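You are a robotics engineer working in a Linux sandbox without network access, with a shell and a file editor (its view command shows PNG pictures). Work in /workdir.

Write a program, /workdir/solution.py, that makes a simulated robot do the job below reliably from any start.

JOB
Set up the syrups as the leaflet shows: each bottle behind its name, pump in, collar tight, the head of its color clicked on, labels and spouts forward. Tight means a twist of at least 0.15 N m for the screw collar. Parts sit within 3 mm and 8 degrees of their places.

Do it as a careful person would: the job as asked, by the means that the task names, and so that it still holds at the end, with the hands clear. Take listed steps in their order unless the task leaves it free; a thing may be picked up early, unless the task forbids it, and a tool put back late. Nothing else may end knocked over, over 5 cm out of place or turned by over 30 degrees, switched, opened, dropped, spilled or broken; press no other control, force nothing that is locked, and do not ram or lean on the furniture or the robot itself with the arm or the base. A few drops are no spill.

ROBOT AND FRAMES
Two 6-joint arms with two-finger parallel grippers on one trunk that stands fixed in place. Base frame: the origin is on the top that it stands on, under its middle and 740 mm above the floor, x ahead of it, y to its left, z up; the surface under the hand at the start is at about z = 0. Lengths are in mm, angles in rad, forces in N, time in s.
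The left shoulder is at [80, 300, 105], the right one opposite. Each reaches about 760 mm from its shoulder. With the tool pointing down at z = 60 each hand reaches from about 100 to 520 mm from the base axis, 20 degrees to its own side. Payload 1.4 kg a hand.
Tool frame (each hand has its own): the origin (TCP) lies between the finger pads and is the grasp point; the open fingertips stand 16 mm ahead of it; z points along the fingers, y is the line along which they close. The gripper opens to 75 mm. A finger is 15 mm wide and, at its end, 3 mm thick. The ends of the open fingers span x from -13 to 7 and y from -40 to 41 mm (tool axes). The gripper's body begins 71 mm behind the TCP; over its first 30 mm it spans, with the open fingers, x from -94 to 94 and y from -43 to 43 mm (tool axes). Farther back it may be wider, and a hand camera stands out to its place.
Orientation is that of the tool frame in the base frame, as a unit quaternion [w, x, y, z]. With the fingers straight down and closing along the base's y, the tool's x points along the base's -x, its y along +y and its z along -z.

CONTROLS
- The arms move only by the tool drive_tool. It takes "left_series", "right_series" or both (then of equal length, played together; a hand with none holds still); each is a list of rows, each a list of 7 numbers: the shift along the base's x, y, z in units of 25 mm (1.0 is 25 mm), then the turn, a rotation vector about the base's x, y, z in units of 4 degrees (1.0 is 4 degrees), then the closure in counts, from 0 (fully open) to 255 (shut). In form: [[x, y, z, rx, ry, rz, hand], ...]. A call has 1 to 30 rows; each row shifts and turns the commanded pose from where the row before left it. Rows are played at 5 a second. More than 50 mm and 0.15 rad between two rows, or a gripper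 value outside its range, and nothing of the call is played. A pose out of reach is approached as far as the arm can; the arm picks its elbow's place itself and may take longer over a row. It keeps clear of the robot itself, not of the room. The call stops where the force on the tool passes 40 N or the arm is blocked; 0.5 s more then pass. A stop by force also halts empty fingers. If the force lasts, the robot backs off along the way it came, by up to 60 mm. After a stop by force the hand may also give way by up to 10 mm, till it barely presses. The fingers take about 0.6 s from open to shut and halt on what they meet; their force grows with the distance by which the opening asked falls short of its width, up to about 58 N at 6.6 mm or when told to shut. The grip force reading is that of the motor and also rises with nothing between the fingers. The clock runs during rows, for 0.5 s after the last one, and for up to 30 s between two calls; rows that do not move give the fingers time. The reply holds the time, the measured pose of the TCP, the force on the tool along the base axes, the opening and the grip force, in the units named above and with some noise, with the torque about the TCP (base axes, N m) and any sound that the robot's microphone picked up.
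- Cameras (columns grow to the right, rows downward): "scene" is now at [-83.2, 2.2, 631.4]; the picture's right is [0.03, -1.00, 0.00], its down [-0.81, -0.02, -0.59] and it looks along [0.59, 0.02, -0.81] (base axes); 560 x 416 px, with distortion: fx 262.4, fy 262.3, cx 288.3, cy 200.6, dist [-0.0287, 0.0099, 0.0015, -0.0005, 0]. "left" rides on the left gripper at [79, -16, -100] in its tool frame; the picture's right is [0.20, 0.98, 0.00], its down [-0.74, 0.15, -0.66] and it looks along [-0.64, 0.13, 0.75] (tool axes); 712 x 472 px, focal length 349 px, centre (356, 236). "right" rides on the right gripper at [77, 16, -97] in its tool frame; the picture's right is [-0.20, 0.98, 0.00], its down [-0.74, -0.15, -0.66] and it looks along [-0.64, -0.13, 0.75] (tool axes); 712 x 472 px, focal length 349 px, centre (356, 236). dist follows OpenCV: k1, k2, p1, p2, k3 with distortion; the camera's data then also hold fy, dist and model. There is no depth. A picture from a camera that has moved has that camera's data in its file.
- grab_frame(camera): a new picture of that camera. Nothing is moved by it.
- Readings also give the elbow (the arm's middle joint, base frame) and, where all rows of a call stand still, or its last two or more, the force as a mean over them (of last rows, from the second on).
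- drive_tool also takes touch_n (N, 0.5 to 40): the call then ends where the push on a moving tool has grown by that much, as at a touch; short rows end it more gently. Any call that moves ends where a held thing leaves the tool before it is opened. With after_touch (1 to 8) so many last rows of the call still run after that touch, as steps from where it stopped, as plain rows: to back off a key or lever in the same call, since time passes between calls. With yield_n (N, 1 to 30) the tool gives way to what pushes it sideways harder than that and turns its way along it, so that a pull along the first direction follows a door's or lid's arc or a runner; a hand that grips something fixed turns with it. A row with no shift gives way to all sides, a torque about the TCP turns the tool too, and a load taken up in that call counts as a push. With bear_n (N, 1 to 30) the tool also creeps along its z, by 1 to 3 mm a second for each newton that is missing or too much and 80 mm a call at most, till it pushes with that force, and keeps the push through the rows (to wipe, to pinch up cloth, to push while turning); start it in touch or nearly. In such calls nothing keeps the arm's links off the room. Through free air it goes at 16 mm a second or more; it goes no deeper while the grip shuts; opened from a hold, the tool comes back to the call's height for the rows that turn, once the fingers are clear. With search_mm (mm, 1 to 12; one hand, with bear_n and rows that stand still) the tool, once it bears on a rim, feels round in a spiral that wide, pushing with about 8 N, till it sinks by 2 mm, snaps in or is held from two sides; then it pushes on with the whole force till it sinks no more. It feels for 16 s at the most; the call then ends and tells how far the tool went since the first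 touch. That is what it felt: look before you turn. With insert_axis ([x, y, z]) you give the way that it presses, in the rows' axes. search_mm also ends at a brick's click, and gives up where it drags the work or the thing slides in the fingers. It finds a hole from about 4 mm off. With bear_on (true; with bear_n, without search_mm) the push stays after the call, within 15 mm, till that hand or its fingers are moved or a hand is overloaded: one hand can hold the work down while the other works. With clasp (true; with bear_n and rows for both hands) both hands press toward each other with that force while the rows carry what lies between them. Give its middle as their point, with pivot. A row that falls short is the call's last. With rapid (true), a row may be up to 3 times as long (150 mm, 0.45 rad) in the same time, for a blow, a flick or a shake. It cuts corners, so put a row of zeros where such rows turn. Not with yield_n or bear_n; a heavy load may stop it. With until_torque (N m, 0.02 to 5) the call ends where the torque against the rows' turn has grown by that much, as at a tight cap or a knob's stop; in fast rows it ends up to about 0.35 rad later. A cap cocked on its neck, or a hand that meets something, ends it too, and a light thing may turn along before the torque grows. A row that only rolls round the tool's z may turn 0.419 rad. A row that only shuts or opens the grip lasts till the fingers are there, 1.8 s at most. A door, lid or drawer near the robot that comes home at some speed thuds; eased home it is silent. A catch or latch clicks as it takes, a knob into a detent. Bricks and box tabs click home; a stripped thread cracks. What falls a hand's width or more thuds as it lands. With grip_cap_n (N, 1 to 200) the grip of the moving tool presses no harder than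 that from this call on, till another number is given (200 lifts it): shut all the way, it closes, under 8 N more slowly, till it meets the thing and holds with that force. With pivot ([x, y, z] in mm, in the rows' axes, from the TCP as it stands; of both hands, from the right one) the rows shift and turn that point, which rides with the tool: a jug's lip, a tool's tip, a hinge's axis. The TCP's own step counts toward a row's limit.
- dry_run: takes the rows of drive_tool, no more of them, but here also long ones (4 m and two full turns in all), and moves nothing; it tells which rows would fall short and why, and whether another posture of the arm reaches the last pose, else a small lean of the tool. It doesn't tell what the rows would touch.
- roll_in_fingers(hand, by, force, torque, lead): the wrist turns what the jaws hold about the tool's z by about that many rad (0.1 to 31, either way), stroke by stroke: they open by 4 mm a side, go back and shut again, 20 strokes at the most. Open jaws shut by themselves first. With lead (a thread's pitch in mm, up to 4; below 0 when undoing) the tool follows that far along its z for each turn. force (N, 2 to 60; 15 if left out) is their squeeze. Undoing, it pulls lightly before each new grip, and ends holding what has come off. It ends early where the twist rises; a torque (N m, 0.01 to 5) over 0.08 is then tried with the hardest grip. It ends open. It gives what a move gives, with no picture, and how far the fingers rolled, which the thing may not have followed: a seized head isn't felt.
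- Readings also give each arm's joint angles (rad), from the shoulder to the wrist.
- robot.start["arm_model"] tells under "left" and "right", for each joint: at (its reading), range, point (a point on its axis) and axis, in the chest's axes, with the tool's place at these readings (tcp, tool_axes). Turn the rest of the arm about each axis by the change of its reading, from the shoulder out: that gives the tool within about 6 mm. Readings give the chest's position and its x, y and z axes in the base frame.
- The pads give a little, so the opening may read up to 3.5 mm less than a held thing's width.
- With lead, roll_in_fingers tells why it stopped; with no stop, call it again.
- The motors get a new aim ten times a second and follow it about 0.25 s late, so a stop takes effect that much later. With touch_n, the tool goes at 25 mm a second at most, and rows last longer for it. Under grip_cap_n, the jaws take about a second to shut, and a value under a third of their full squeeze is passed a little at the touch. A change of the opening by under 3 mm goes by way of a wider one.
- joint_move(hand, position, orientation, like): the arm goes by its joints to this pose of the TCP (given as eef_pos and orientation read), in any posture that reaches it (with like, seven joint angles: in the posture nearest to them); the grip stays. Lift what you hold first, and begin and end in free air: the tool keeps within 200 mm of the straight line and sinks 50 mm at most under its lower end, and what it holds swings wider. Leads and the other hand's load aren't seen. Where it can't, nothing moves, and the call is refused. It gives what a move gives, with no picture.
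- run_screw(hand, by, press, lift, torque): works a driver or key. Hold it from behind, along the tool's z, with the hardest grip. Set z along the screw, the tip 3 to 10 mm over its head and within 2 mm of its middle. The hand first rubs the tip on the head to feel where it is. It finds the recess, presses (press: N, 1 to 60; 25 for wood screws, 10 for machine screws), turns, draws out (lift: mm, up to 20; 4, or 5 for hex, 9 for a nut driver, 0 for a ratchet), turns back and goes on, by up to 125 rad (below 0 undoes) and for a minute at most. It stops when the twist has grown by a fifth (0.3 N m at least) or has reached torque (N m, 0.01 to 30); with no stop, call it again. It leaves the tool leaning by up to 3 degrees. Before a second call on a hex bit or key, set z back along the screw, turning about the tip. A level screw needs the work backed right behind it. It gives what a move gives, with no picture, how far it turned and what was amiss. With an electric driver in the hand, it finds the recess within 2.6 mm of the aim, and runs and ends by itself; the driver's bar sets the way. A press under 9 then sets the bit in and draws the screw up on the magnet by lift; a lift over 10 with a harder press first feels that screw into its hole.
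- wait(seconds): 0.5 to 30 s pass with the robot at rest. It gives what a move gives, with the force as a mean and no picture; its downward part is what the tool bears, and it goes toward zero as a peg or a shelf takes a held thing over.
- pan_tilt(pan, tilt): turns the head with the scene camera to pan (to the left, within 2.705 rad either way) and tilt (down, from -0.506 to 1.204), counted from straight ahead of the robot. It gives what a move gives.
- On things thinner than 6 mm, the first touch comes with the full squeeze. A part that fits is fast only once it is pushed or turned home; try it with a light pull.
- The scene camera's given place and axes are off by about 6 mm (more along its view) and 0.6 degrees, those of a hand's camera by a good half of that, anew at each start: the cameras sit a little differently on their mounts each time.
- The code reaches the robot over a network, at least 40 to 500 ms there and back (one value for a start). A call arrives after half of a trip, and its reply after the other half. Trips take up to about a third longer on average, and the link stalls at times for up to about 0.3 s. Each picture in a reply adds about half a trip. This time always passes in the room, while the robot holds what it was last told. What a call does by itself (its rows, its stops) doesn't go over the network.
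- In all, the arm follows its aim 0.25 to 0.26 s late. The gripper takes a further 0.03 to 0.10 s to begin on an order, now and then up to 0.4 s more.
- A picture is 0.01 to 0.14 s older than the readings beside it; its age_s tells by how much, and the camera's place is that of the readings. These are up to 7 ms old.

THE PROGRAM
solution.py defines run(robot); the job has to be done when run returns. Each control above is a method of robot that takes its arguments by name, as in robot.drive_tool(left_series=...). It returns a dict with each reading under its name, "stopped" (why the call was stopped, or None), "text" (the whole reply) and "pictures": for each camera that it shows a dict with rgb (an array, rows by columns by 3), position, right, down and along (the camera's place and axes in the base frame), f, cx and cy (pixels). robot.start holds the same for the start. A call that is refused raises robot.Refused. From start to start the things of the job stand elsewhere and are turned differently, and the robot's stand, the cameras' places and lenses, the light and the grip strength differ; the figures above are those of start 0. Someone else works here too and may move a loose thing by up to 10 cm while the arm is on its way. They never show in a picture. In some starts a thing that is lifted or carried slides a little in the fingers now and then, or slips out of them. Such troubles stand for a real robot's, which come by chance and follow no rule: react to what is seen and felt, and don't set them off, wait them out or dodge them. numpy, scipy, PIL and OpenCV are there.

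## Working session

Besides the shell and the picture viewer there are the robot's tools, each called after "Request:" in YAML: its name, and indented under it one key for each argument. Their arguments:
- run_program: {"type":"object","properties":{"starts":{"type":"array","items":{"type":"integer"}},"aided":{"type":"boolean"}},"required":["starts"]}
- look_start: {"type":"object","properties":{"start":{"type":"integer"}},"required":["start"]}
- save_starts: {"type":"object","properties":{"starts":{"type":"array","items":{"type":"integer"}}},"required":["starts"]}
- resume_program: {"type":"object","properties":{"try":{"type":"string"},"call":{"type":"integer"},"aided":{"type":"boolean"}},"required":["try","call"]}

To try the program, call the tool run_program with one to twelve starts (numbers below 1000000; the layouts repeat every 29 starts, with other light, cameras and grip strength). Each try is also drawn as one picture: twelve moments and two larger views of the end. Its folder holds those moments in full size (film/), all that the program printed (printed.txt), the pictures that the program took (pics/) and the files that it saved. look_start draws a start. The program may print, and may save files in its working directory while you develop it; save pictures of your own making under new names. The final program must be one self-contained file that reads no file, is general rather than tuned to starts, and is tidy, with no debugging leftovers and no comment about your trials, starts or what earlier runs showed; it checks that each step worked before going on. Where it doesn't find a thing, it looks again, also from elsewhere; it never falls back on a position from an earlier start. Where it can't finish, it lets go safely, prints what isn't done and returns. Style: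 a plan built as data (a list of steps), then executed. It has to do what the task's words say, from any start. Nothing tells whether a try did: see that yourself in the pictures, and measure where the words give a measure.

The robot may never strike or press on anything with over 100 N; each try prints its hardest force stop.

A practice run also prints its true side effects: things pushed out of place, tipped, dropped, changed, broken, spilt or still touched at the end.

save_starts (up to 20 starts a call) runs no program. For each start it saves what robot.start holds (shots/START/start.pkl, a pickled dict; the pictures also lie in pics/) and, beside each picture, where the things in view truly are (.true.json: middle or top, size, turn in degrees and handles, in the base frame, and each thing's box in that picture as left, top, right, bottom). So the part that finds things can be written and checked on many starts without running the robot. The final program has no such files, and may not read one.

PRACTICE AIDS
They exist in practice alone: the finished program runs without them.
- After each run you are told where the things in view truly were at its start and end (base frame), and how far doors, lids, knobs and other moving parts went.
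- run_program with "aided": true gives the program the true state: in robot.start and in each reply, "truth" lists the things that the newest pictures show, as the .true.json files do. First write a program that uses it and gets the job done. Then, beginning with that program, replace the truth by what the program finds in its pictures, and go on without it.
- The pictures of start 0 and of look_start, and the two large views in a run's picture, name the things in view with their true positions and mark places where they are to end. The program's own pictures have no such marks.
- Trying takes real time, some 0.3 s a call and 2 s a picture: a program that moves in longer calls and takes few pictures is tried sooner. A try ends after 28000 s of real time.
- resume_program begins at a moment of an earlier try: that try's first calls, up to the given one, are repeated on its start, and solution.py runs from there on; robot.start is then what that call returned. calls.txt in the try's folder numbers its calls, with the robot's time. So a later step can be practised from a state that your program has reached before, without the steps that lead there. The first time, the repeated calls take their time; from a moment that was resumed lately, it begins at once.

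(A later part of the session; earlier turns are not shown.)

```bash
cd /workdir && cat src/70_handling.py
```

```text
# --------------------------------------------------------- choosing grasps

@dataclass(frozen=True)
class Grip:
    height: float       # of the TCP over the thing's foot
    width: float        # what the fingers read when they hold it
    tilts: range        # degrees
    depth: float        # how far the thing sinks into or over its host
    touch: float        # the push (N) at which it counts as having landed
    watched: tuple      # the heights over the table that have to be in sight as it goes in


GRIPS = {"bottle": Grip(142, 26.0, range(12, 72, 7), 28, 3.5, (40, 160)),
         "pump": Grip(143, 12.5, range(42, 80, 6), 126, 2.0, (85, 260)),
         "collar": Grip(22, 34.0, range(-9, 50, 8), 51, 2.5, (110, 245)),
         "head": Grip(22, 24.0, range(-9, 50, 8), 12, 2.5, (165, 250))}
HEADINGS = wrap(np.arange(0, 360, 10) * DEG)
FINGER_GAP, APPROACH, HOVER, OVERSHOOT = 23.0, 55.0, 10.0, 14.0
GRIP_FORCE = 45.0


@dataclass(frozen=True)
class Site:
    """A place for a thing: in a host's frame or, without a host, on the table."""
    host: Thing
    local: Pose

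    @property
    def pose(self):
        return self.host.pose @ self.local if self.host else self.local

    def turned(self, angle):
        return Site(self.host, self.local.swung(angle, self.local.p))

    def rise(self, thing):
        """How high over the site a thing is free to move sideways."""
        return HOVER + (GRIPS[thing.kind].depth if self.host else 12)


def grasp(kind, heading, tilt):
    """A tool pose in a thing's frame that has the thing in the middle of the pads."""
    return tool_pose(GRIPS[kind].height * UP - 3 * np.cos(tilt * DEG) * toward(heading), heading, tilt * DEG)


def visit(tool, rise=0.0):
    """The poses that a hand passes as it comes to a grasp along its fingers and lifts from there."""
    lifts = np.linspace(rise + OVERSHOOT, 0, int(rise / 45) + 2)[:-1] if rise else ()
    return [tool] + [tool.shifted(z * UP) for z in lifts] + [backed(tool, d) for d in (APPROACH, APPROACH / 2)]


def grasp_strains(world, thing, site, lifted=True):
    """How hard it is to take or leave a thing at a site, by arm, tilt and heading."""
    grip = GRIPS[thing.kind]
    solids = world.solids([thing], thing.blocks(site.pose))
    strains = np.full((2, len(grip.tilts), len(HEADINGS)), np.inf)
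    for a, arm in enumerate(world.arms):
        space = Space(arm.model, solids, grip.width + FINGER_GAP)
        for (t, tilt), (h, heading) in itertools.product(enumerate(grip.tilts), enumerate(HEADINGS)):
            across_spout = abs(np.sin(heading)) * (thing.kind == "head")
            if across_spout < 0.7:
                poses = visit(site.pose @ grasp(thing.kind, heading, tilt), lifted * site.rise(thing))
                strains[a, t, h] = space.strain(poses) + abs(tilt - 15) / 100 + 0.3 * across_spout
    return strains


def turn_cost(kind, angle):
    """What it costs to leave a thing turned by an angle from how it should stand."""
    off = abs(wrap(angle))
    return np.where(off < 0.01, 0, {"head": np.inf, "bottle": 0.5 + 0.3 * off}.get(kind, 0))


def best_transfer(kind, takes, leaves):
    """The cost of the best grasp that suits two sites, and its arm, tilt and heading."""
    costs = takes[..., None] + leaves[..., None, :] + turn_cost(kind, HEADINGS - HEADINGS[:, None])
    a, t, h, _ = np.unravel_index(costs.argmin(), costs.shape)
    return costs.min(), a, grasp(kind, HEADINGS[h], GRIPS[kind].tilts[t])


def free_spots(world, thing):
    """Roomy sites on the table, those first that are near the thing and easy to reach."""
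    grid = np.mgrid[130:470:40, -480:481:40, 0:1].reshape(3, -1).T.astype(float)
    solids = world.solids([thing])
    room = np.minimum(solids.distance(grid + (0, 0, 10)), solids.distance(grid + (-25, 0, 10)))
    reach = np.min([abs(norm((grid - arm.model.base)[:, :2]) - 330) for arm in world.arms], 0)
    cost = 0.25 * norm(grid - thing.pose.p) + reach - 2 * np.minimum(room, 70)
    return [Site(None, standing(*grid[k])) for k in np.argsort(cost) if room[k] > 45]


def stopover(world, thing, takes, leaves, suits=lambda site: True):
    """A spot on the table from which a thing can be taken to its site, and the grasp to get it there."""
    options = []
    for spot in itertools.islice(filter(suits, free_spots(world, thing)), 30):
        there = grasp_strains(world, thing, spot)
        cost, a, hold = best_transfer(thing.kind, takes, there)
        cost += best_transfer(thing.kind, there, leaves)[0]
        if cost < np.inf:
            options.append((cost, world.arms[a], hold, spot))
            if len(options) == 3:
                break
    if not options:
        raise Failure(f"no grasp takes the {thing} to its place")
    return min(options, key=lambda option: option[0])[1:]


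def suited_site(world, arm, thing, site, any_yaw=False):
    """The site, turned as is best for the thing as the hand now holds it; or None."""
    options = []
    for angle in HEADINGS:
        turned = site.turned(angle)
        cost = 0.1 * abs(angle) if any_yaw else turn_cost(thing.kind, angle)
        if cost < np.inf:
            space = Space(arm.model, world.solids([thing]), GRIPS[thing.kind].width + FINGER_GAP)
            tool = turned.pose @ thing.local.inverse()
            options.append((cost + space.strain(visit(tool, site.rise(thing)), -2, DEG), turned))
    cost, best = min(options, key=lambda option: option[0])
    return best if cost < np.inf else None


# ------------------------------------------------------- taking and leaving

def holds(arm, thing):
    return abs(arm.opening - GRIPS[thing.kind].width) < 5.5


def confirm(world, thing, views):
    """A thing's pose as some fresh views show it. Fails if anything has been moved."""
    if any([world.take_stock(view) for view in views]):
        raise Failure("things have been moved")
    base = thing.host if thing.host and thing.kind != "bottle" else thing
    group, before = world.with_riders(base), base.pose
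    if presence(joined_shape(group, before), before, views, world.solids(group))[1] < 0.12:
        return thing.pose
    seen = world.sighted(group, views)
    if seen is None or norm(seen.p - before.p) > 10:
        raise Missing(base)
    pose = seen @ before.inverse() @ thing.pose
    base.pose = standing(*seen.p[:2], before.p[2], seen.yaw)
    return pose


def come_near(world, arm, tool, opening, rise=0.0):
    world.make_room(arm, visit(tool, rise))
    arm.open(opening)
    world.travel(arm, backed(tool, APPROACH))


def close_on(world, arm, thing, hold, rise=0.0):
    """Shut the fingers on a thing, looking before each move. Gives its pose in the tool frame."""
    grip = GRIPS[thing.kind]
    come_near(world, arm, thing.pose @ hold, grip.width + FINGER_GAP, rise)
    for tolerance in (1.5, 1.0):
        seen = confirm(world, thing, [world.look(arm)])
        arm.settle(seen @ hold, tolerance, step=12)
    held = arm.pose.inverse() @ seen
    arm.shut(GRIP_FORCE)
    if not holds(arm, thing):
        let_go(arm, grip.width)
        raise Missing(thing)
    return held.shifted(held(grip.height * UP) * (0, -1, 0))


def take(world, arm, thing, hold):
    rise = Site(thing.host, thing.local).rise(thing)
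    thing.local, thing.host = close_on(world, arm, thing, hold, rise), arm
    arm.model.load = 0.3 * (thing.kind == "bottle")
    arm.shift((rise + OVERSHOOT) * UP, 12)


def let_go(arm, width):
    arm.open(width + FINGER_GAP)
    arm.line(backed(arm.aim, APPROACH), 12)


def measure_hold(world, arm, thing, views):
    """Find how the thing now sits in the fingers, where it may have slid or swung."""
    frame = standing(*arm.pose.p, bearing(arm.pose.R[:, 1]) - np.pi / 2)
    solids, inner, fits = world.solids([thing]), frame.inverse() @ thing.pose, []
    long = GRIPS[thing.kind].height > 100
    for slide, swing in itertools.product((0, -6, 5), (0, 3, -3, 7, -7, 12, -12) if long else (0, 10, -10)):
        guess = frame @ Pose(slide * UP, rot_y(swing * DEG)) @ inner
        spread = (2.5, 1.2, 2.5, 0.7, 2.0, 5 * thing.has_corners)
        fit = fit_shape(thing.shape, guess, spread, views, (8, 5, 3, 2), solids.hide, frame)
        fits.append((fit.worth * (1 - 0.005 * abs(slide) - 0.005 * abs(swing)), fit.pose))
    pose = max(fits, key=lambda entry: entry[0])[1]
    if presence(thing.shape, pose, views, solids)[0] > 0.2:
        thing.pose = pose


def measure_site(world, site, views):
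    """The site's pose in the same views as the held thing, so that their errors cancel."""
    parts = [world.part_of(site.host, kind) for kind in ("collar", "pump")]
    group = [part for part in parts + [site.host] if part][:2]
    if site.host.kind != "bottle":
        group = world.with_riders(site.host)
    seen = world.sighted(group, views, (2.5, 2.5, 1.5, 0.2, 0.2, 1), (7, 5, 3, 2))
    if seen is None:
        raise Missing(site.host)
    return standing(*(seen @ group[0].pose.inverse() @ site.pose).p, site.pose.yaw)


def line_up(world, arm, thing, site):
    """Bring the held thing straight over its site by both hands' cameras. Gives the pose to lower it to."""
    goal, rise = site.pose, site.rise(thing)
    for extra in (10, 0, 0, 0):
        arm.settle(goal.shifted((rise + extra) * UP) @ thing.local.inverse(), 1.5 + extra / 4, thing.local.p,
                   height_tolerance=4)
        views = [world.look(each) for each in world.arms]
        if any([world.take_stock(view) for view in views]):
            raise Failure("things have been moved")
        measure_hold(world, arm, thing, views)
        if site.host:
            goal = measure_site(world, site, views)
        if not extra and norm((goal.p - thing.pose.p)[:2]) < 3 and thing.pose.lean < 3 * DEG:
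            break
    arm.settle(goal.shifted(rise * UP) @ thing.local.inverse(), 1.0, thing.local.p, height_tolerance=4)
    return goal


def steer(arm, tool, step):
    """Make one step, and take back part of any drift off the tool pose's upright line."""
    arm.play([arm.aim.nudged(step + arm.pose.gap_to(tool) * (0.6, 0.6, 0, 0.5, 0.5, 0.5))])


def lower(arm, thing, goal):
    """Lower the held thing until it lands. Gives how high over the goal that was."""
    tool, lags, shaken = goal @ thing.local.inverse(), [], 0
    while True:
        height = thing.pose.p[2] - goal.p[2]
        lags.append(arm.pose.p[2] - arm.aim.p[2])
        pressed = lags[-1] - np.percentile(lags, 35)
        if height < -8 or len(lags) > 70:
            return height
        if pressed < max(3.5, -GRIPS[thing.kind].touch * arm.give()[2]):
            steer(arm, tool, vec(0, 0, -7 if 58 < height < 118 else -3.5 if height > 5 else -2, 0, 0, 0))
        elif height < 3 + 4 * (thing.kind == "head") or shaken == 2:
            return height
        else:
            shaken += 1
            aim = arm.aim
            arm.play([aim.shifted(2 * shaken * toward(a)) for a in np.arange(9) * np.pi / 4] + [aim] * 2)


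def press_home(arm, thing, goal, snaps):
    """Press ever harder, straight down, until one more snap has been heard."""
    tool = goal @ thing.local.inverse()
    for _ in range(14):
        if arm.link.snaps > snaps:
            break
        steer(arm, tool, 1.5 * arm.give())
    return arm.link.snaps > snaps


def column_marks(point, low, high, radius=16):
    return np.array([point * (1, 1, 0) + z * UP + radius * toward(a)
                     for z in np.linspace(low, high, 6) for a in np.arange(4) * np.pi / 2])


def put(world, arm, thing, site):
    """Take the held thing to a site, set it there under the other hand's eye, and let go."""
    grip, rise, helper = GRIPS[thing.kind], site.rise(thing), world.other(arm)
    tool = site.pose @ thing.local.inverse()
    in_rack = site.host and site.host.kind != "stand"
    top = site.pose.p[2] + rise
    marks = column_marks(site.pose.p, *(grip.watched if in_rack else (top - 20, top + 0.7 * grip.height)))
    sideways = [bearing(side * tool.R[:, 1]) for side in (1, -1)]
    subjects = [thing] + (world.with_riders(site.host) if in_rack and thing.kind != "bottle" else [site.host])
    swept = np.vstack([arm.spheres(pose) for pose in visit(tool, rise)])
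    posted = world.aim_camera(helper, marks, subjects, sideways, swept)
    if world.take_stock(world.look(helper) if posted else world.overview()):
        raise Failure("things have been moved")
    post = helper.aimed
    world.travel(arm, tool.shifted((rise + OVERSHOOT) * UP))
    if not posted or helper.aimed is not post:
        if not world.aim_camera(helper, marks, subjects, sideways, swept):
            world.make_room(arm, visit(tool, rise))
    for _ in range(3):
        goal, snaps = line_up(world, arm, thing, site), arm.link.snaps
        height = lower(arm, thing, goal)
        clicks_on = in_rack and thing.kind == "head"
        seated = height < 8.5 and press_home(arm, thing, goal, snaps) if clicks_on else -7 < height < 4
        if seated:
            break
        arm.line(arm.pose, 4)
        arm.line(goal.shifted(rise * UP) @ thing.local.inverse(), 8)
    else:
        raise Failure(f"the {thing} did not go into its place")
    arm.line(arm.pose.shifted(-UP), 4)
    thing.hand_to(site.host)
    thing.pose, arm.model.load = standing(*site.pose.p, thing.pose.yaw), 0.0
    let_go(arm, grip.width)


def set_aside(world, arm):
    """Leave what a hand holds in a safe place: a pump in the stand, anything else on the table."""
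    thing = world.part_of(arm)
    sites = free_spots(world, thing)
    if thing.kind == "pump":
        stand = world.the("stand")
        sites = [Site(stand, hole) for hole in map(hole_pose, range(4))
                 if all(norm(pump.pose.p - stand.pose(hole.p)) > 20 for pump in world.every("pump"))]
    for site in sites:
        site = suited_site(world, arm, thing, site, any_yaw=True)
        if site:
            return put(world, arm, thing, site)
    raise Failure(f"there is no place to leave the {thing}")


def bring(world, things, site):
    """Bring the handiest of some like things to a site, by way of the table if one grasp won't do."""
    for _ in range(3):
        for arm in world.arms:
            held = world.part_of(arm)
            suited = held in things and suited_site(world, arm, held, site)
            if suited:
                put(world, arm, held, suited)
                return held
            if held:
                set_aside(world, arm)
        world.take_stock(world.overview())
        leaves = grasp_strains(world, things[0], site)
        options = []
        for thing in things:
            takes = grasp_strains(world, thing, Site(thing.host, thing.local))
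            options.append((*best_transfer(thing.kind, takes, leaves), thing, takes))
        cost, a, hold, thing, takes = min(options, key=lambda option: (option[0], option[4].min()))
        if cost < np.inf:
            take(world, world.arms[a], thing, hold)
        elif thing.kind == "pump" or takes.min() + leaves.min() == np.inf:
            break
        else:
            arm, hold, spot = stopover(world, thing, takes, leaves)
            take(world, arm, thing, hold)
            put(world, arm, thing, suited_site(world, arm, thing, spot) or spot)
    raise Failure(f"no hand can bring the {things[0]} to its place")


# ----------------------------------------------------------------- turning

FREE_THREAD, WHOLE_THREAD = 660 * DEG, 1250 * DEG     # a collar turns at least and at most so far
SPIN_GRIP, TWIST_GRIP, TIGHT_TWIST = 22.0, 35.0, 0.28
HOLD_OPENING, HOLD_APPROACH, TWIST_OPENING = 68.0, 42.0, 49.0
TWIST_DEPTH = 3.5       # how much deeper than for lifting a collar is gripped, as it will sink


def best_sweep(strains, steps, worth, fewest=1):
    """In strains by (..., heading): the cheapest run of headings, each step of it being worth something.

    Gives its cost, the index of its first heading, and its signed number of steps."""
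    worst, best = strains, (np.inf, None, 0)
    for count in range(1, abs(steps) + 1):
        signed = count * np.sign(steps)
        worst = np.maximum(worst, np.roll(strains, -signed, -1))
        if count >= fewest and worst.min() - worth * count < best[0]:
            best = worst.min() - worth * count, np.unravel_index(worst.argmin(), worst.shape), signed
    return best


def swing(arm, goal, axis, opening=None, **options):
    """Turn the hand about an upright line to a goal, after setting its fingers to an opening."""
    aim = arm.aim
    angle = wrap(bearing(goal.R[:, 1]) - bearing(aim.R[:, 1]))
    rest = aim.gap_to(goal.swung(-angle, axis))
    rows = paced([aim.nudged(t * rest).swung(t * angle, axis) for t in np.linspace(0, 1, 21)], 12)
    pause = 2 * (opening is not None and arm.set_opening(opening))
    arm.play([aim] * pause + rows + rows[-1:], **options)


def turn(world, thing, angle):
    """Turn a thing where it stands, as far toward an angle as one grasp allows. Gives how far."""
    strains = grasp_strains(world, thing, Site(thing.host, thing.local), lifted=False)
    steps = int(np.sign(angle) * min(np.ceil(abs(angle) / (10 * DEG)), 14))
    cost, index, steps = best_sweep(strains, steps, 0.25)
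    if cost == np.inf:
        raise Failure(f"no hand can turn the {thing}")
    arm, grip = world.arms[index[0]], GRIPS[thing.kind]
    close_on(world, arm, thing, grasp(thing.kind, HEADINGS[index[2]], grip.tilts[index[1]]))
    start, axis = arm.pose, thing.pose.p
    angle = np.clip(angle, -abs(steps) * 10 * DEG, abs(steps) * 10 * DEG)
    world.make_room(arm, [pose for t in (0.3, 0.6, 1) for pose in visit(start.swung(t * angle, axis))], 15)
    swing(arm, arm.aim.swung(angle, axis), axis)
    arm.settle(start.swung(angle, axis), 2.0, tries=2)
    let_go(arm, grip.width)
    return angle


def gap_between(spheres, others):
    return (sphere_distance(spheres[:, :3], others) - spheres[:, 3]).min()


def plan_twist(world, bottle, collar, without=()):
    """How one hand can hold a bottle while the other turns its collar.

    Gives the turning arm, its first grasp, the angle of a stroke, and the other hand's pose; or None."""
    tilts, solids, front = GRIPS["collar"].tilts, world.solids(without), bottle.host.pose.yaw
    site = Site(bottle, standing(0, 0, COLLAR_LOOSE - TWIST_DEPTH))
    strains = grasp_strains(world, collar, site, lifted=False)
    best, least = None, np.inf
    for a, arm in enumerate(world.arms):
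        holder = world.other(arm)
        space = Space(holder.model, solids, HOLD_OPENING)
        grasps = {(t, h): site.pose @ grasp("collar", HEADINGS[h], tilts[t])
                  for t, h in np.argwhere(strains[a] < np.inf)}
        bodies = {index: np.vstack([arm.spheres(pose, TWIST_OPENING) for pose in visit(tool)[:2]])
                  for index, tool in grasps.items()}
        for heading, tilt, height in itertools.product(range(-96, 97, 8), (76, 83, 90, 95), (86, 101)):
            hold = tool_pose(bottle.pose(height * UP), front + heading * DEG, tilt * DEG)
            hold = backed(hold, 2)
            strain = space.strain([hold, backed(hold, HOLD_APPROACH), backed(hold, HOLD_APPROACH / 2)])
            if strain == np.inf:
                continue
            spheres, beside = holder.spheres(hold, 54), strains[a].copy()
            for index, body in bodies.items():
                gap = gap_between(body, spheres)
                beside[index] += 4 * np.exp(-gap / 6) if gap > 9 else np.inf
            cost, index, steps = best_sweep(beside, -12, 0.2, 3)
            if cost + strain < least:
                best, least = (arm, grasps[index], steps * 10 * DEG, hold), cost + strain
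    return best


def screw_down(arm, collar, first, stroke):
    """Spin a collar down in whole strokes, then in short steps until it takes a firm twist from two grips."""
    axis, lead, idle = collar.pose.p, arm.aim.p - arm.pose.p, []

    def twist(angle, force):
        swing(arm, first.swung(angle, axis).shifted(lead / 2), axis, 0, grip_cap_n=force)
        if not holds(arm, collar):
            raise Missing(collar)
        idle.append(arm.read("ft_torque")[2])
        return idle[-1] - np.clip(np.median(idle), 0.05, 0.2) > TIGHT_TWIST

    firm = False
    while collar.screwed < WHOLE_THREAD:
        was_firm, angle = firm, 0.0
        steps = [stroke] if collar.screwed - stroke < FREE_THREAD and not firm else (
            [-5 * DEG] * 5 if firm else [stroke / round(stroke / (-11 * DEG))] * round(stroke / (-11 * DEG)))
        for step in steps:
            angle, collar.screwed = angle + step, collar.screwed - step
            firm = twist(angle, SPIN_GRIP if step == stroke else TWIST_GRIP)
            if firm:
                break
        swing(arm, first.shifted(lead), axis, TWIST_OPENING)
        if firm and was_firm:
            return
        miss = first.p - arm.pose.p
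        lead = np.clip(lead + 0.5 * miss, -6, 6)
        if norm(miss) > 3.5:
            arm.line(first.shifted(lead))
    raise Failure("the collar turns without getting tight")
```

```bash
cd /workdir && cat src/80_job.py src/30_shapes.py
```

```text
# ----------------------------------------------------------------- the job

FACING_LIMIT = 3.5 * DEG
TRIES = 5


def racked(world, flavour, *parts):
    """The bottle of a flavour, provided that it stands in its cup and has the parts named."""
    bottle = world.the("bottle", flavour)
    if bottle.host is not world.the("rack"):
        raise Failure(f"the {bottle} is not in its cup")
    for kind in parts:
        if not world.part_of(bottle, kind):
            raise Failure(f"the {bottle} has no {kind}")
    return bottle


def look_over(world, bottle, low, high, angle):
    """Both hands' views of a bottle between two heights, from either side of the front."""
    views, front = [], bottle.host.pose.yaw
    marks = column_marks(bottle.pose.p, low, high, BOTTLE_RADIUS)
    for arm in world.arms:
        if world.aim_camera(arm, marks, world.with_riders(bottle), [front - arm.side * angle * DEG]):
            views.append(world.look(arm))
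    confirm(world, bottle, views)
    return views


def height_over_seat(world, part, views):
    """How much higher on its bottle a part shows than it should."""
    bottle = part.host
    seen = world.sighted([part], views, (2, 2, 4, 0, 0, 4))
    if seen is None:
        raise Missing(part)
    below = world.part_of(bottle, "collar") if part.kind == "head" else bottle
    base = world.sighted([below], views, (2, 2, 1.5, 0, 0, 0)) or below.pose
    return (seen.p - part.pose.p)[2] - (base.p - below.pose.p)[2]


def add_part(world, bottle, kind, seat, flavour=""):
    if not world.part_of(bottle, kind):
        loose = [thing for thing in world.every(kind)
                 if thing.flavour == flavour and thing.host not in world.every("bottle")]
        if not loose:
            raise Failure(f"no {kind} was found for the {bottle}")
        bring(world, loose, Site(bottle, standing(0, 0, seat, -bottle.local.yaw)))
        height_over_seat(world, world.part_of(bottle, kind), [world.look(arm) for arm in world.arms])


def stand_bottle(world, flavour):
    bottle, rack = world.the("bottle", flavour), world.the("rack")
    if bottle.host is not rack:
        bring(world, [bottle], Site(rack, Pose(cup_offset(rack.names.index(flavour)) + CUP_FLOOR * UP)))
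    confirm(world, bottle, [world.look(arm) for arm in world.arms])


def face_label(world, flavour):
    bottle = racked(world, flavour)
    for _ in range(6):
        doubt = world.find_front(bottle, look_over(world, bottle, 60, 110, 40))
        if abs(bottle.local.yaw) < FACING_LIMIT and doubt < 12 * DEG:
            return
        turned = turn(world, world.part_of(bottle, "collar") or bottle, -bottle.local.yaw or DEG)
        bottle.pose = bottle.pose.swung(turned, bottle.pose.p)
    raise Failure("the label does not come to face forward")


def insert_pump(world, flavour):
    add_part(world, racked(world, flavour), "pump", PUMP_SEAT)


def slip_on_collar(world, flavour):
    add_part(world, racked(world, flavour, "pump"), "collar", COLLAR_LOOSE)


def clear_the_front(world, bottle, collar):
    """Move a small part away that keeps a hand from holding the bottle."""
    loose = [thing for thing in world.things if thing.host is None and thing.kind in ("head", "collar")]
    plan = plan_twist(world, bottle, collar, loose)
    if plan is None:
        raise Failure(f"the hands cannot both get at the {bottle}")
    swept = np.vstack([world.other(plan[0]).spheres(pose) for pose in visit(plan[3])])

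    def distance(place):
        return sphere_distance(place.pose([(0, 0, 15), (-30, 0, 15)]), swept).min()

    thing = min(loose, key=distance)
    takes = grasp_strains(world, thing, Site(None, thing.pose))
    arm, hold, spot = stopover(world, thing, takes, np.zeros(takes.shape), lambda site: distance(site) > 110)
    take(world, arm, thing, hold)
    put(world, arm, thing, suited_site(world, arm, thing, spot, any_yaw=True) or spot)


def tighten_collar(world, flavour):
    bottle = racked(world, flavour, "collar")
    collar = world.part_of(bottle, "collar")
    world.take_stock(world.overview())
    for _ in range(3):
        plan = plan_twist(world, bottle, collar)
        if plan:
            break
        clear_the_front(world, bottle, collar)
    else:
        raise Failure(f"there is no room to hold the {bottle}")
    arm, first, stroke, hold = plan
    holder, planned = world.other(arm), bottle.pose.p
    world.make_room(holder, [hold])
    holder.open(HOLD_OPENING)
    world.travel(holder, backed(hold, HOLD_APPROACH))
    holder.settle(hold.shifted(confirm(world, bottle, [world.look(holder)]).p - planned), 1.2, step=10)
    if abs(holder.shut(GRIP_FORCE) - 2 * BOTTLE_RADIUS) > 6:
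        raise Missing(bottle)
    arm.open(TWIST_OPENING)
    world.travel(arm, backed(first, APPROACH), False)
    off = confirm(world, bottle, [world.look(each) for each in world.arms]).p - planned
    first = first.shifted(off * (1, 1, 0))
    arm.settle(first, 1.5, step=12)
    screw_down(arm, collar, first, stroke)
    arm.line(backed(arm.aim, APPROACH), 12)
    world.make_room(holder, [backed(hold, HOLD_APPROACH)], 10)
    holder.open(HOLD_OPENING)
    holder.line(backed(holder.aim, HOLD_APPROACH), 12)
    collar.local = standing(0, 0, COLLAR_TIGHT)
    if height_over_seat(world, collar, [world.look(each) for each in world.arms]) > 3:
        raise Failure("the collar stopped short of its seat")
    bottle.sealed = True


def click_on_head(world, flavour):
    bottle = racked(world, flavour, "collar")
    if not bottle.sealed:
        raise Failure(f"the collar of the {bottle} is not tight")
    add_part(world, bottle, "head", HEAD_SEAT, flavour)


def face_spout(world, flavour):
    """Turn the head to the front; the bottle may turn along, so its label is checked each time."""
    bottle = racked(world, flavour, "head")
    head = world.part_of(bottle, "head")
    for _ in range(4):
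        face_label(world, flavour)
        views = look_over(world, bottle, 165, 235, 35)
        world.find_front(head, views)
        if height_over_seat(world, head, views) > 2.5:
            raise Failure(f"the {head} sits too high")
        off = wrap(head.pose.yaw - bottle.host.pose.yaw)
        if abs(off) < 1.4 * FACING_LIMIT:
            return
        head.pose = head.pose.swung(turn(world, head, -off), head.pose.p)
    raise Failure("the spout does not come to face forward")


@dataclass
class Step:
    stage: int          # the steps of one stage may be taken in any order
    text: str
    action: callable
    flavour: str
    tries: int = 0


STAGES = (("stand the {} bottle behind its name", stand_bottle),
          ("turn the {} label forward", face_label),
          ("put a pump into the {} bottle", insert_pump),
          ("slip a collar over the {} pump", slip_on_collar),
          ("screw the {} collar tight", tighten_collar),
          ("bring the {} label back to the front", face_label),
          ("click the {} head on", click_on_head),
          ("see that the {} spout and label face forward", face_spout))


def make_plan():
    return [Step(stage, text.format(flavour), action, flavour)
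            for stage, (text, action) in enumerate(STAGES) for flavour in reversed(FLAVOURS)]


def recover(world, trouble):
    """After a failed step: open the empty hands, draw them back, and find what has gone missing."""
    missing = [trouble.thing] if isinstance(trouble, Missing) else []
    for arm in world.arms:
        held = world.part_of(arm)
        if held and arm.opening > 4:
            continue
        if held:
            held.hand_to(None)
            missing.append(held)
        arm.model.load = 0.0
        if arm.closure == 255:
            arm.open(min(arm.opening + 18, FULL_OPENING))
        arm.take_reading_as_order()
        space, away = world.space(arm), backed(arm.pose, APPROACH)
        if space.gaps(arm.q).min() < 12 and space.strain([away], 0, 0) < np.inf:
            arm.line(away, 12)
    for thing in missing:
        world.hunt(thing)


def attempt(action, *arguments):
    """Gives the failure that an action ended in, or None."""
    try:
        action(*arguments)
    except Failure as failure:
        return failure
    return None


def execute(world, plan):
    """Take the steps in turn, a failed one again later in its stage. Gives those left undone."""
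    undone = []
    while plan:
        step = plan.pop(0)
        step.tries += 1
        trouble = attempt(step.action, world, step.flavour)
        if trouble is None:
            print(f"Done: {step.text}.")
            continue
        print(f"Could not {step.text}: {trouble}.")
        mishap = attempt(recover, world, trouble)
        if mishap:
            print(f"Could not recover: {mishap}.")
        if step.tries == TRIES:
            undone.append(step)
        else:
            holding = any(world.part_of(arm) for arm in world.arms)
            plan.insert(0 if holding else sum(later.stage == step.stage for later in plan), step)
    return undone


def run(robot):
    world, plan = World(robot), make_plan()
    trouble = attempt(world.survey)
    if trouble:
        print(f"Could not survey the table: {trouble}.")
    undone = plan if trouble else execute(world, plan)
    for arm in world.arms:
        if world.part_of(arm):
            attempt(set_aside, world, arm)
        attempt(world.park, arm)
    for step in undone:
        print(f"Not done: {step.text}.")
    if not undone:
        print("All four syrups are set up.")
# ------------------------------------------------------------------ shapes
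# Each thing's frame has its origin in the middle of its foot, z up, and x toward its back.

FLAVOURS = tuple(HUES)
CUP_SPACING, CUP_RADIUS, CUP_RIM, CUP_FLOOR = 80.0, 29.7, 44.0, 16.0
BOARD_FRONT, BOARD_BACK, BOARD_HALF, BOARD_TOP = -54.5, 38.0, 165.0, 14.0
TAG_FOOT, TAG_TOP, TAG_HALF = (-53.9, 16.4), (-35.1, 34.8), 36.0
BOTTLE_RADIUS, BOTTLE_HEIGHT, NECK_RADIUS = 26.0, 155.0, 14.0
SLEEVE, LABEL_HALF = (33.0, 97.0), 77.5 * DEG
PUMP_FLANGE, PUMP_BOSS, PUMP_LENGTH = 126.0, 148.0, 170.0
STAND_TOP, STAND_HALF, SHELF_HALF, TRAY_HALF, PUMP_SPACING = 135.0, 110.3, 22.0, 39.0, 50.0
LEAFLET_HALF, LEAFLET_DEPTH, LEAFLET_HEIGHT = 210.0, 150.0, 264.0
COLLAR_RADIUS, COLLAR_HEIGHT = 17.8, 20.0
HEAD_RADIUS, SKIRT_RADIUS, HEAD_HEIGHT, SPOUT_LENGTH = 13.0, 10.6, 24.0, 41.0
PUMP_SEAT = BOTTLE_HEIGHT - PUMP_FLANGE     # the heights of the parts' feet over the bottle's
COLLAR_LOOSE, COLLAR_TIGHT, HEAD_SEAT = 148.0, 142.0, 187.0


def finger_shape(opening):
    outline = (((-17.6, 0.1, 2), (-48.1, 2.1, -32), (-1, 0, 1), 20),
               ((6.2, 7.7, -12), (6.2, 21.9, -46), (0, 1, 0), 16),
               ((6.0, 3.45, 12), (6.0, 6.25, -4), (0, 1, 0), 12),
               ((6.0, 0.8, 15.8), (6.0, 2.0, 15.8), (0, 0, 1), 3))
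    half = vec(0, opening / 2, 0)
    edges = [line_edge((start + half) * side, (end + half) * side, out * side, "dark", count)
             for start, end, out, count in outline for side in (vec(1, 1, 1), vec(1, -1, 1))]
    return lambda eye: edges


def cup_offset(slot):
    return vec(0, (1.5 - slot) * CUP_SPACING, 0)


def rack_shape(names):
    """names: the flavour on each tag, from left to right."""
    (foot_x, foot_z), (top_x, top_z) = TAG_FOOT, TAG_TOP

    def shape(eye):
        edges = [line_edge((BOARD_FRONT, -160, 0), (BOARD_FRONT, 160, 0), (-1, 0, -1), "dark", 16)]
        for slot, name in enumerate(names):
            cup = [arc_edge(CUP_RADIUS, CUP_RIM, 0, 2 * np.pi, "ridge", count=20),
                   line_edge((foot_x, -32, foot_z), (foot_x, 32, foot_z), (-1, 0, -1), name),
                   line_edge((top_x, -32, top_z), (top_x, 32, top_z), (1, 0, 1), name),
                   line_edge((BOARD_BACK, -40, BOARD_TOP), (BOARD_BACK, 40, BOARD_TOP),
                             (1, 0, 1), "dark", 5)]
            cup += [line_edge((foot_x, s * TAG_HALF, foot_z), (top_x, s * TAG_HALF, top_z),
                              (0, s, 0), name, 5) for s in (1, -1)]
            edges += placed(cup, Pose(cup_offset(slot)))
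        return edges
    return shape


def sleeve_shape(name):
    def shape(eye):
        front, (low, high) = facing(eye, BOTTLE_RADIUS), SLEEVE
        sides = ((low + 1, low + 8, name, 4), (low + 10, high - 14, "any", 8), (high - 12, high - 1, name, 5))
        return [edge for side in sides for edge in side_edges(eye, BOTTLE_RADIUS, *side)] + [
            arc_edge(BOTTLE_RADIUS, low, *front, name + " on syrup", -UP),
            arc_edge(BOTTLE_RADIUS, high, *front, name + " on syrup", UP)]
    return shape


def bottle_shape(name):
    sleeve = sleeve_shape(name)
    return lambda eye: (sleeve(eye) + side_edges(eye, 24.1, 99, 108, "any", 3)
                        + [end_edge(eye, 23.8, 110, 1, "any", 10)] + side_edges(eye, 13.4, 135, 153, "any", 4))


def collar_shape(eye):
    return side_edges(eye, COLLAR_RADIUS, 2, 18, "dark", 6) + [
        end_edge(eye, 17.0, COLLAR_HEIGHT, 1, "dark", 18), end_edge(eye, 17.2, 0, -1, "dark", 18)]


def head_body_shape(name):
    def shape(eye):
        return side_edges(eye, SKIRT_RADIUS, 1, 12, name, 6) + [
            end_edge(eye, SKIRT_RADIUS, 0, -1, name), end_edge(eye, HEAD_RADIUS, 23.2, 1, name)]
    return shape


def spout_shape(name):
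    def shape(eye):
        root, tip = vec(-17, 0, 18.6), vec(-35, 0, 18.1)
        side = unit(np.cross(tip - root, eye - root))
        return [line_edge(root + 3 * out, tip + 3 * out, out, name) for out in (side, -side)]
    return shape


def head_shape(name):
    body, spout = head_body_shape(name), spout_shape(name)
    return lambda eye: body(eye) + spout(eye)


def pump_shape(eye):
    parts = ((2.9, 3, 75, 14, None), (2.9, 77, 90, 4, 8.6), (8.6, 91, 122, 7, None),
             (6.85, 131, 146, 5, None), (3.9, 152, 168, 6, None))
    return [edge for radius, low, high, count, top_radius in parts
            for edge in side_edges(eye, radius, low, high, "any", count, top_radius)] + [
        end_edge(eye, 13.2, PUMP_FLANGE + 0.4, -1, "any"), end_edge(eye, 2.9, PUMP_LENGTH, 1, "any", 3)]


def stand_shape(eye):
    near = 1 if eye[0] > 0 else -1
    tray, shelf = near * TRAY_HALF, near * SHELF_HALF
    edges = [line_edge((x, -104, z), (x, 104, z), (x, 0, up), "any", 12) for x, z, up in (
        (tray, 0, -40), (-tray, 5, 40), (shelf, STAND_TOP - 4.3, -20), (-shelf, STAND_TOP, 20))]
    for side in (1, -1):
        outer, inner, out = side * STAND_HALF, side * (STAND_HALF - 5.3), (0, side, 0)
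        far = outer if eye[1] * side > STAND_HALF else inner
        edges += [line_edge((shelf, outer, STAND_TOP), (-shelf, outer, STAND_TOP), out, "any", 4),
                  line_edge((shelf, outer, 8), (shelf, outer, 128), out, "any"),
                  line_edge((shelf, inner, 8), (shelf, inner, 128), out, "any"),
                  line_edge((-shelf, far, 8), (-shelf, far, 105), out, "any")]
    return edges


def leaflet_shape(eye):
    half, depth, height = LEAFLET_HALF, LEAFLET_DEPTH, LEAFLET_HEIGHT
    return [line_edge((0, -half, 3), (0, half, 3), (-1, 0, -1), "any", 16),
            line_edge((depth, -half, height), (depth, half, height), UP, "any", 16)] + [
        line_edge((0, y, 3), (depth, y, height), (0, y, 0), "any", 14) for y in (half, -half)]
```

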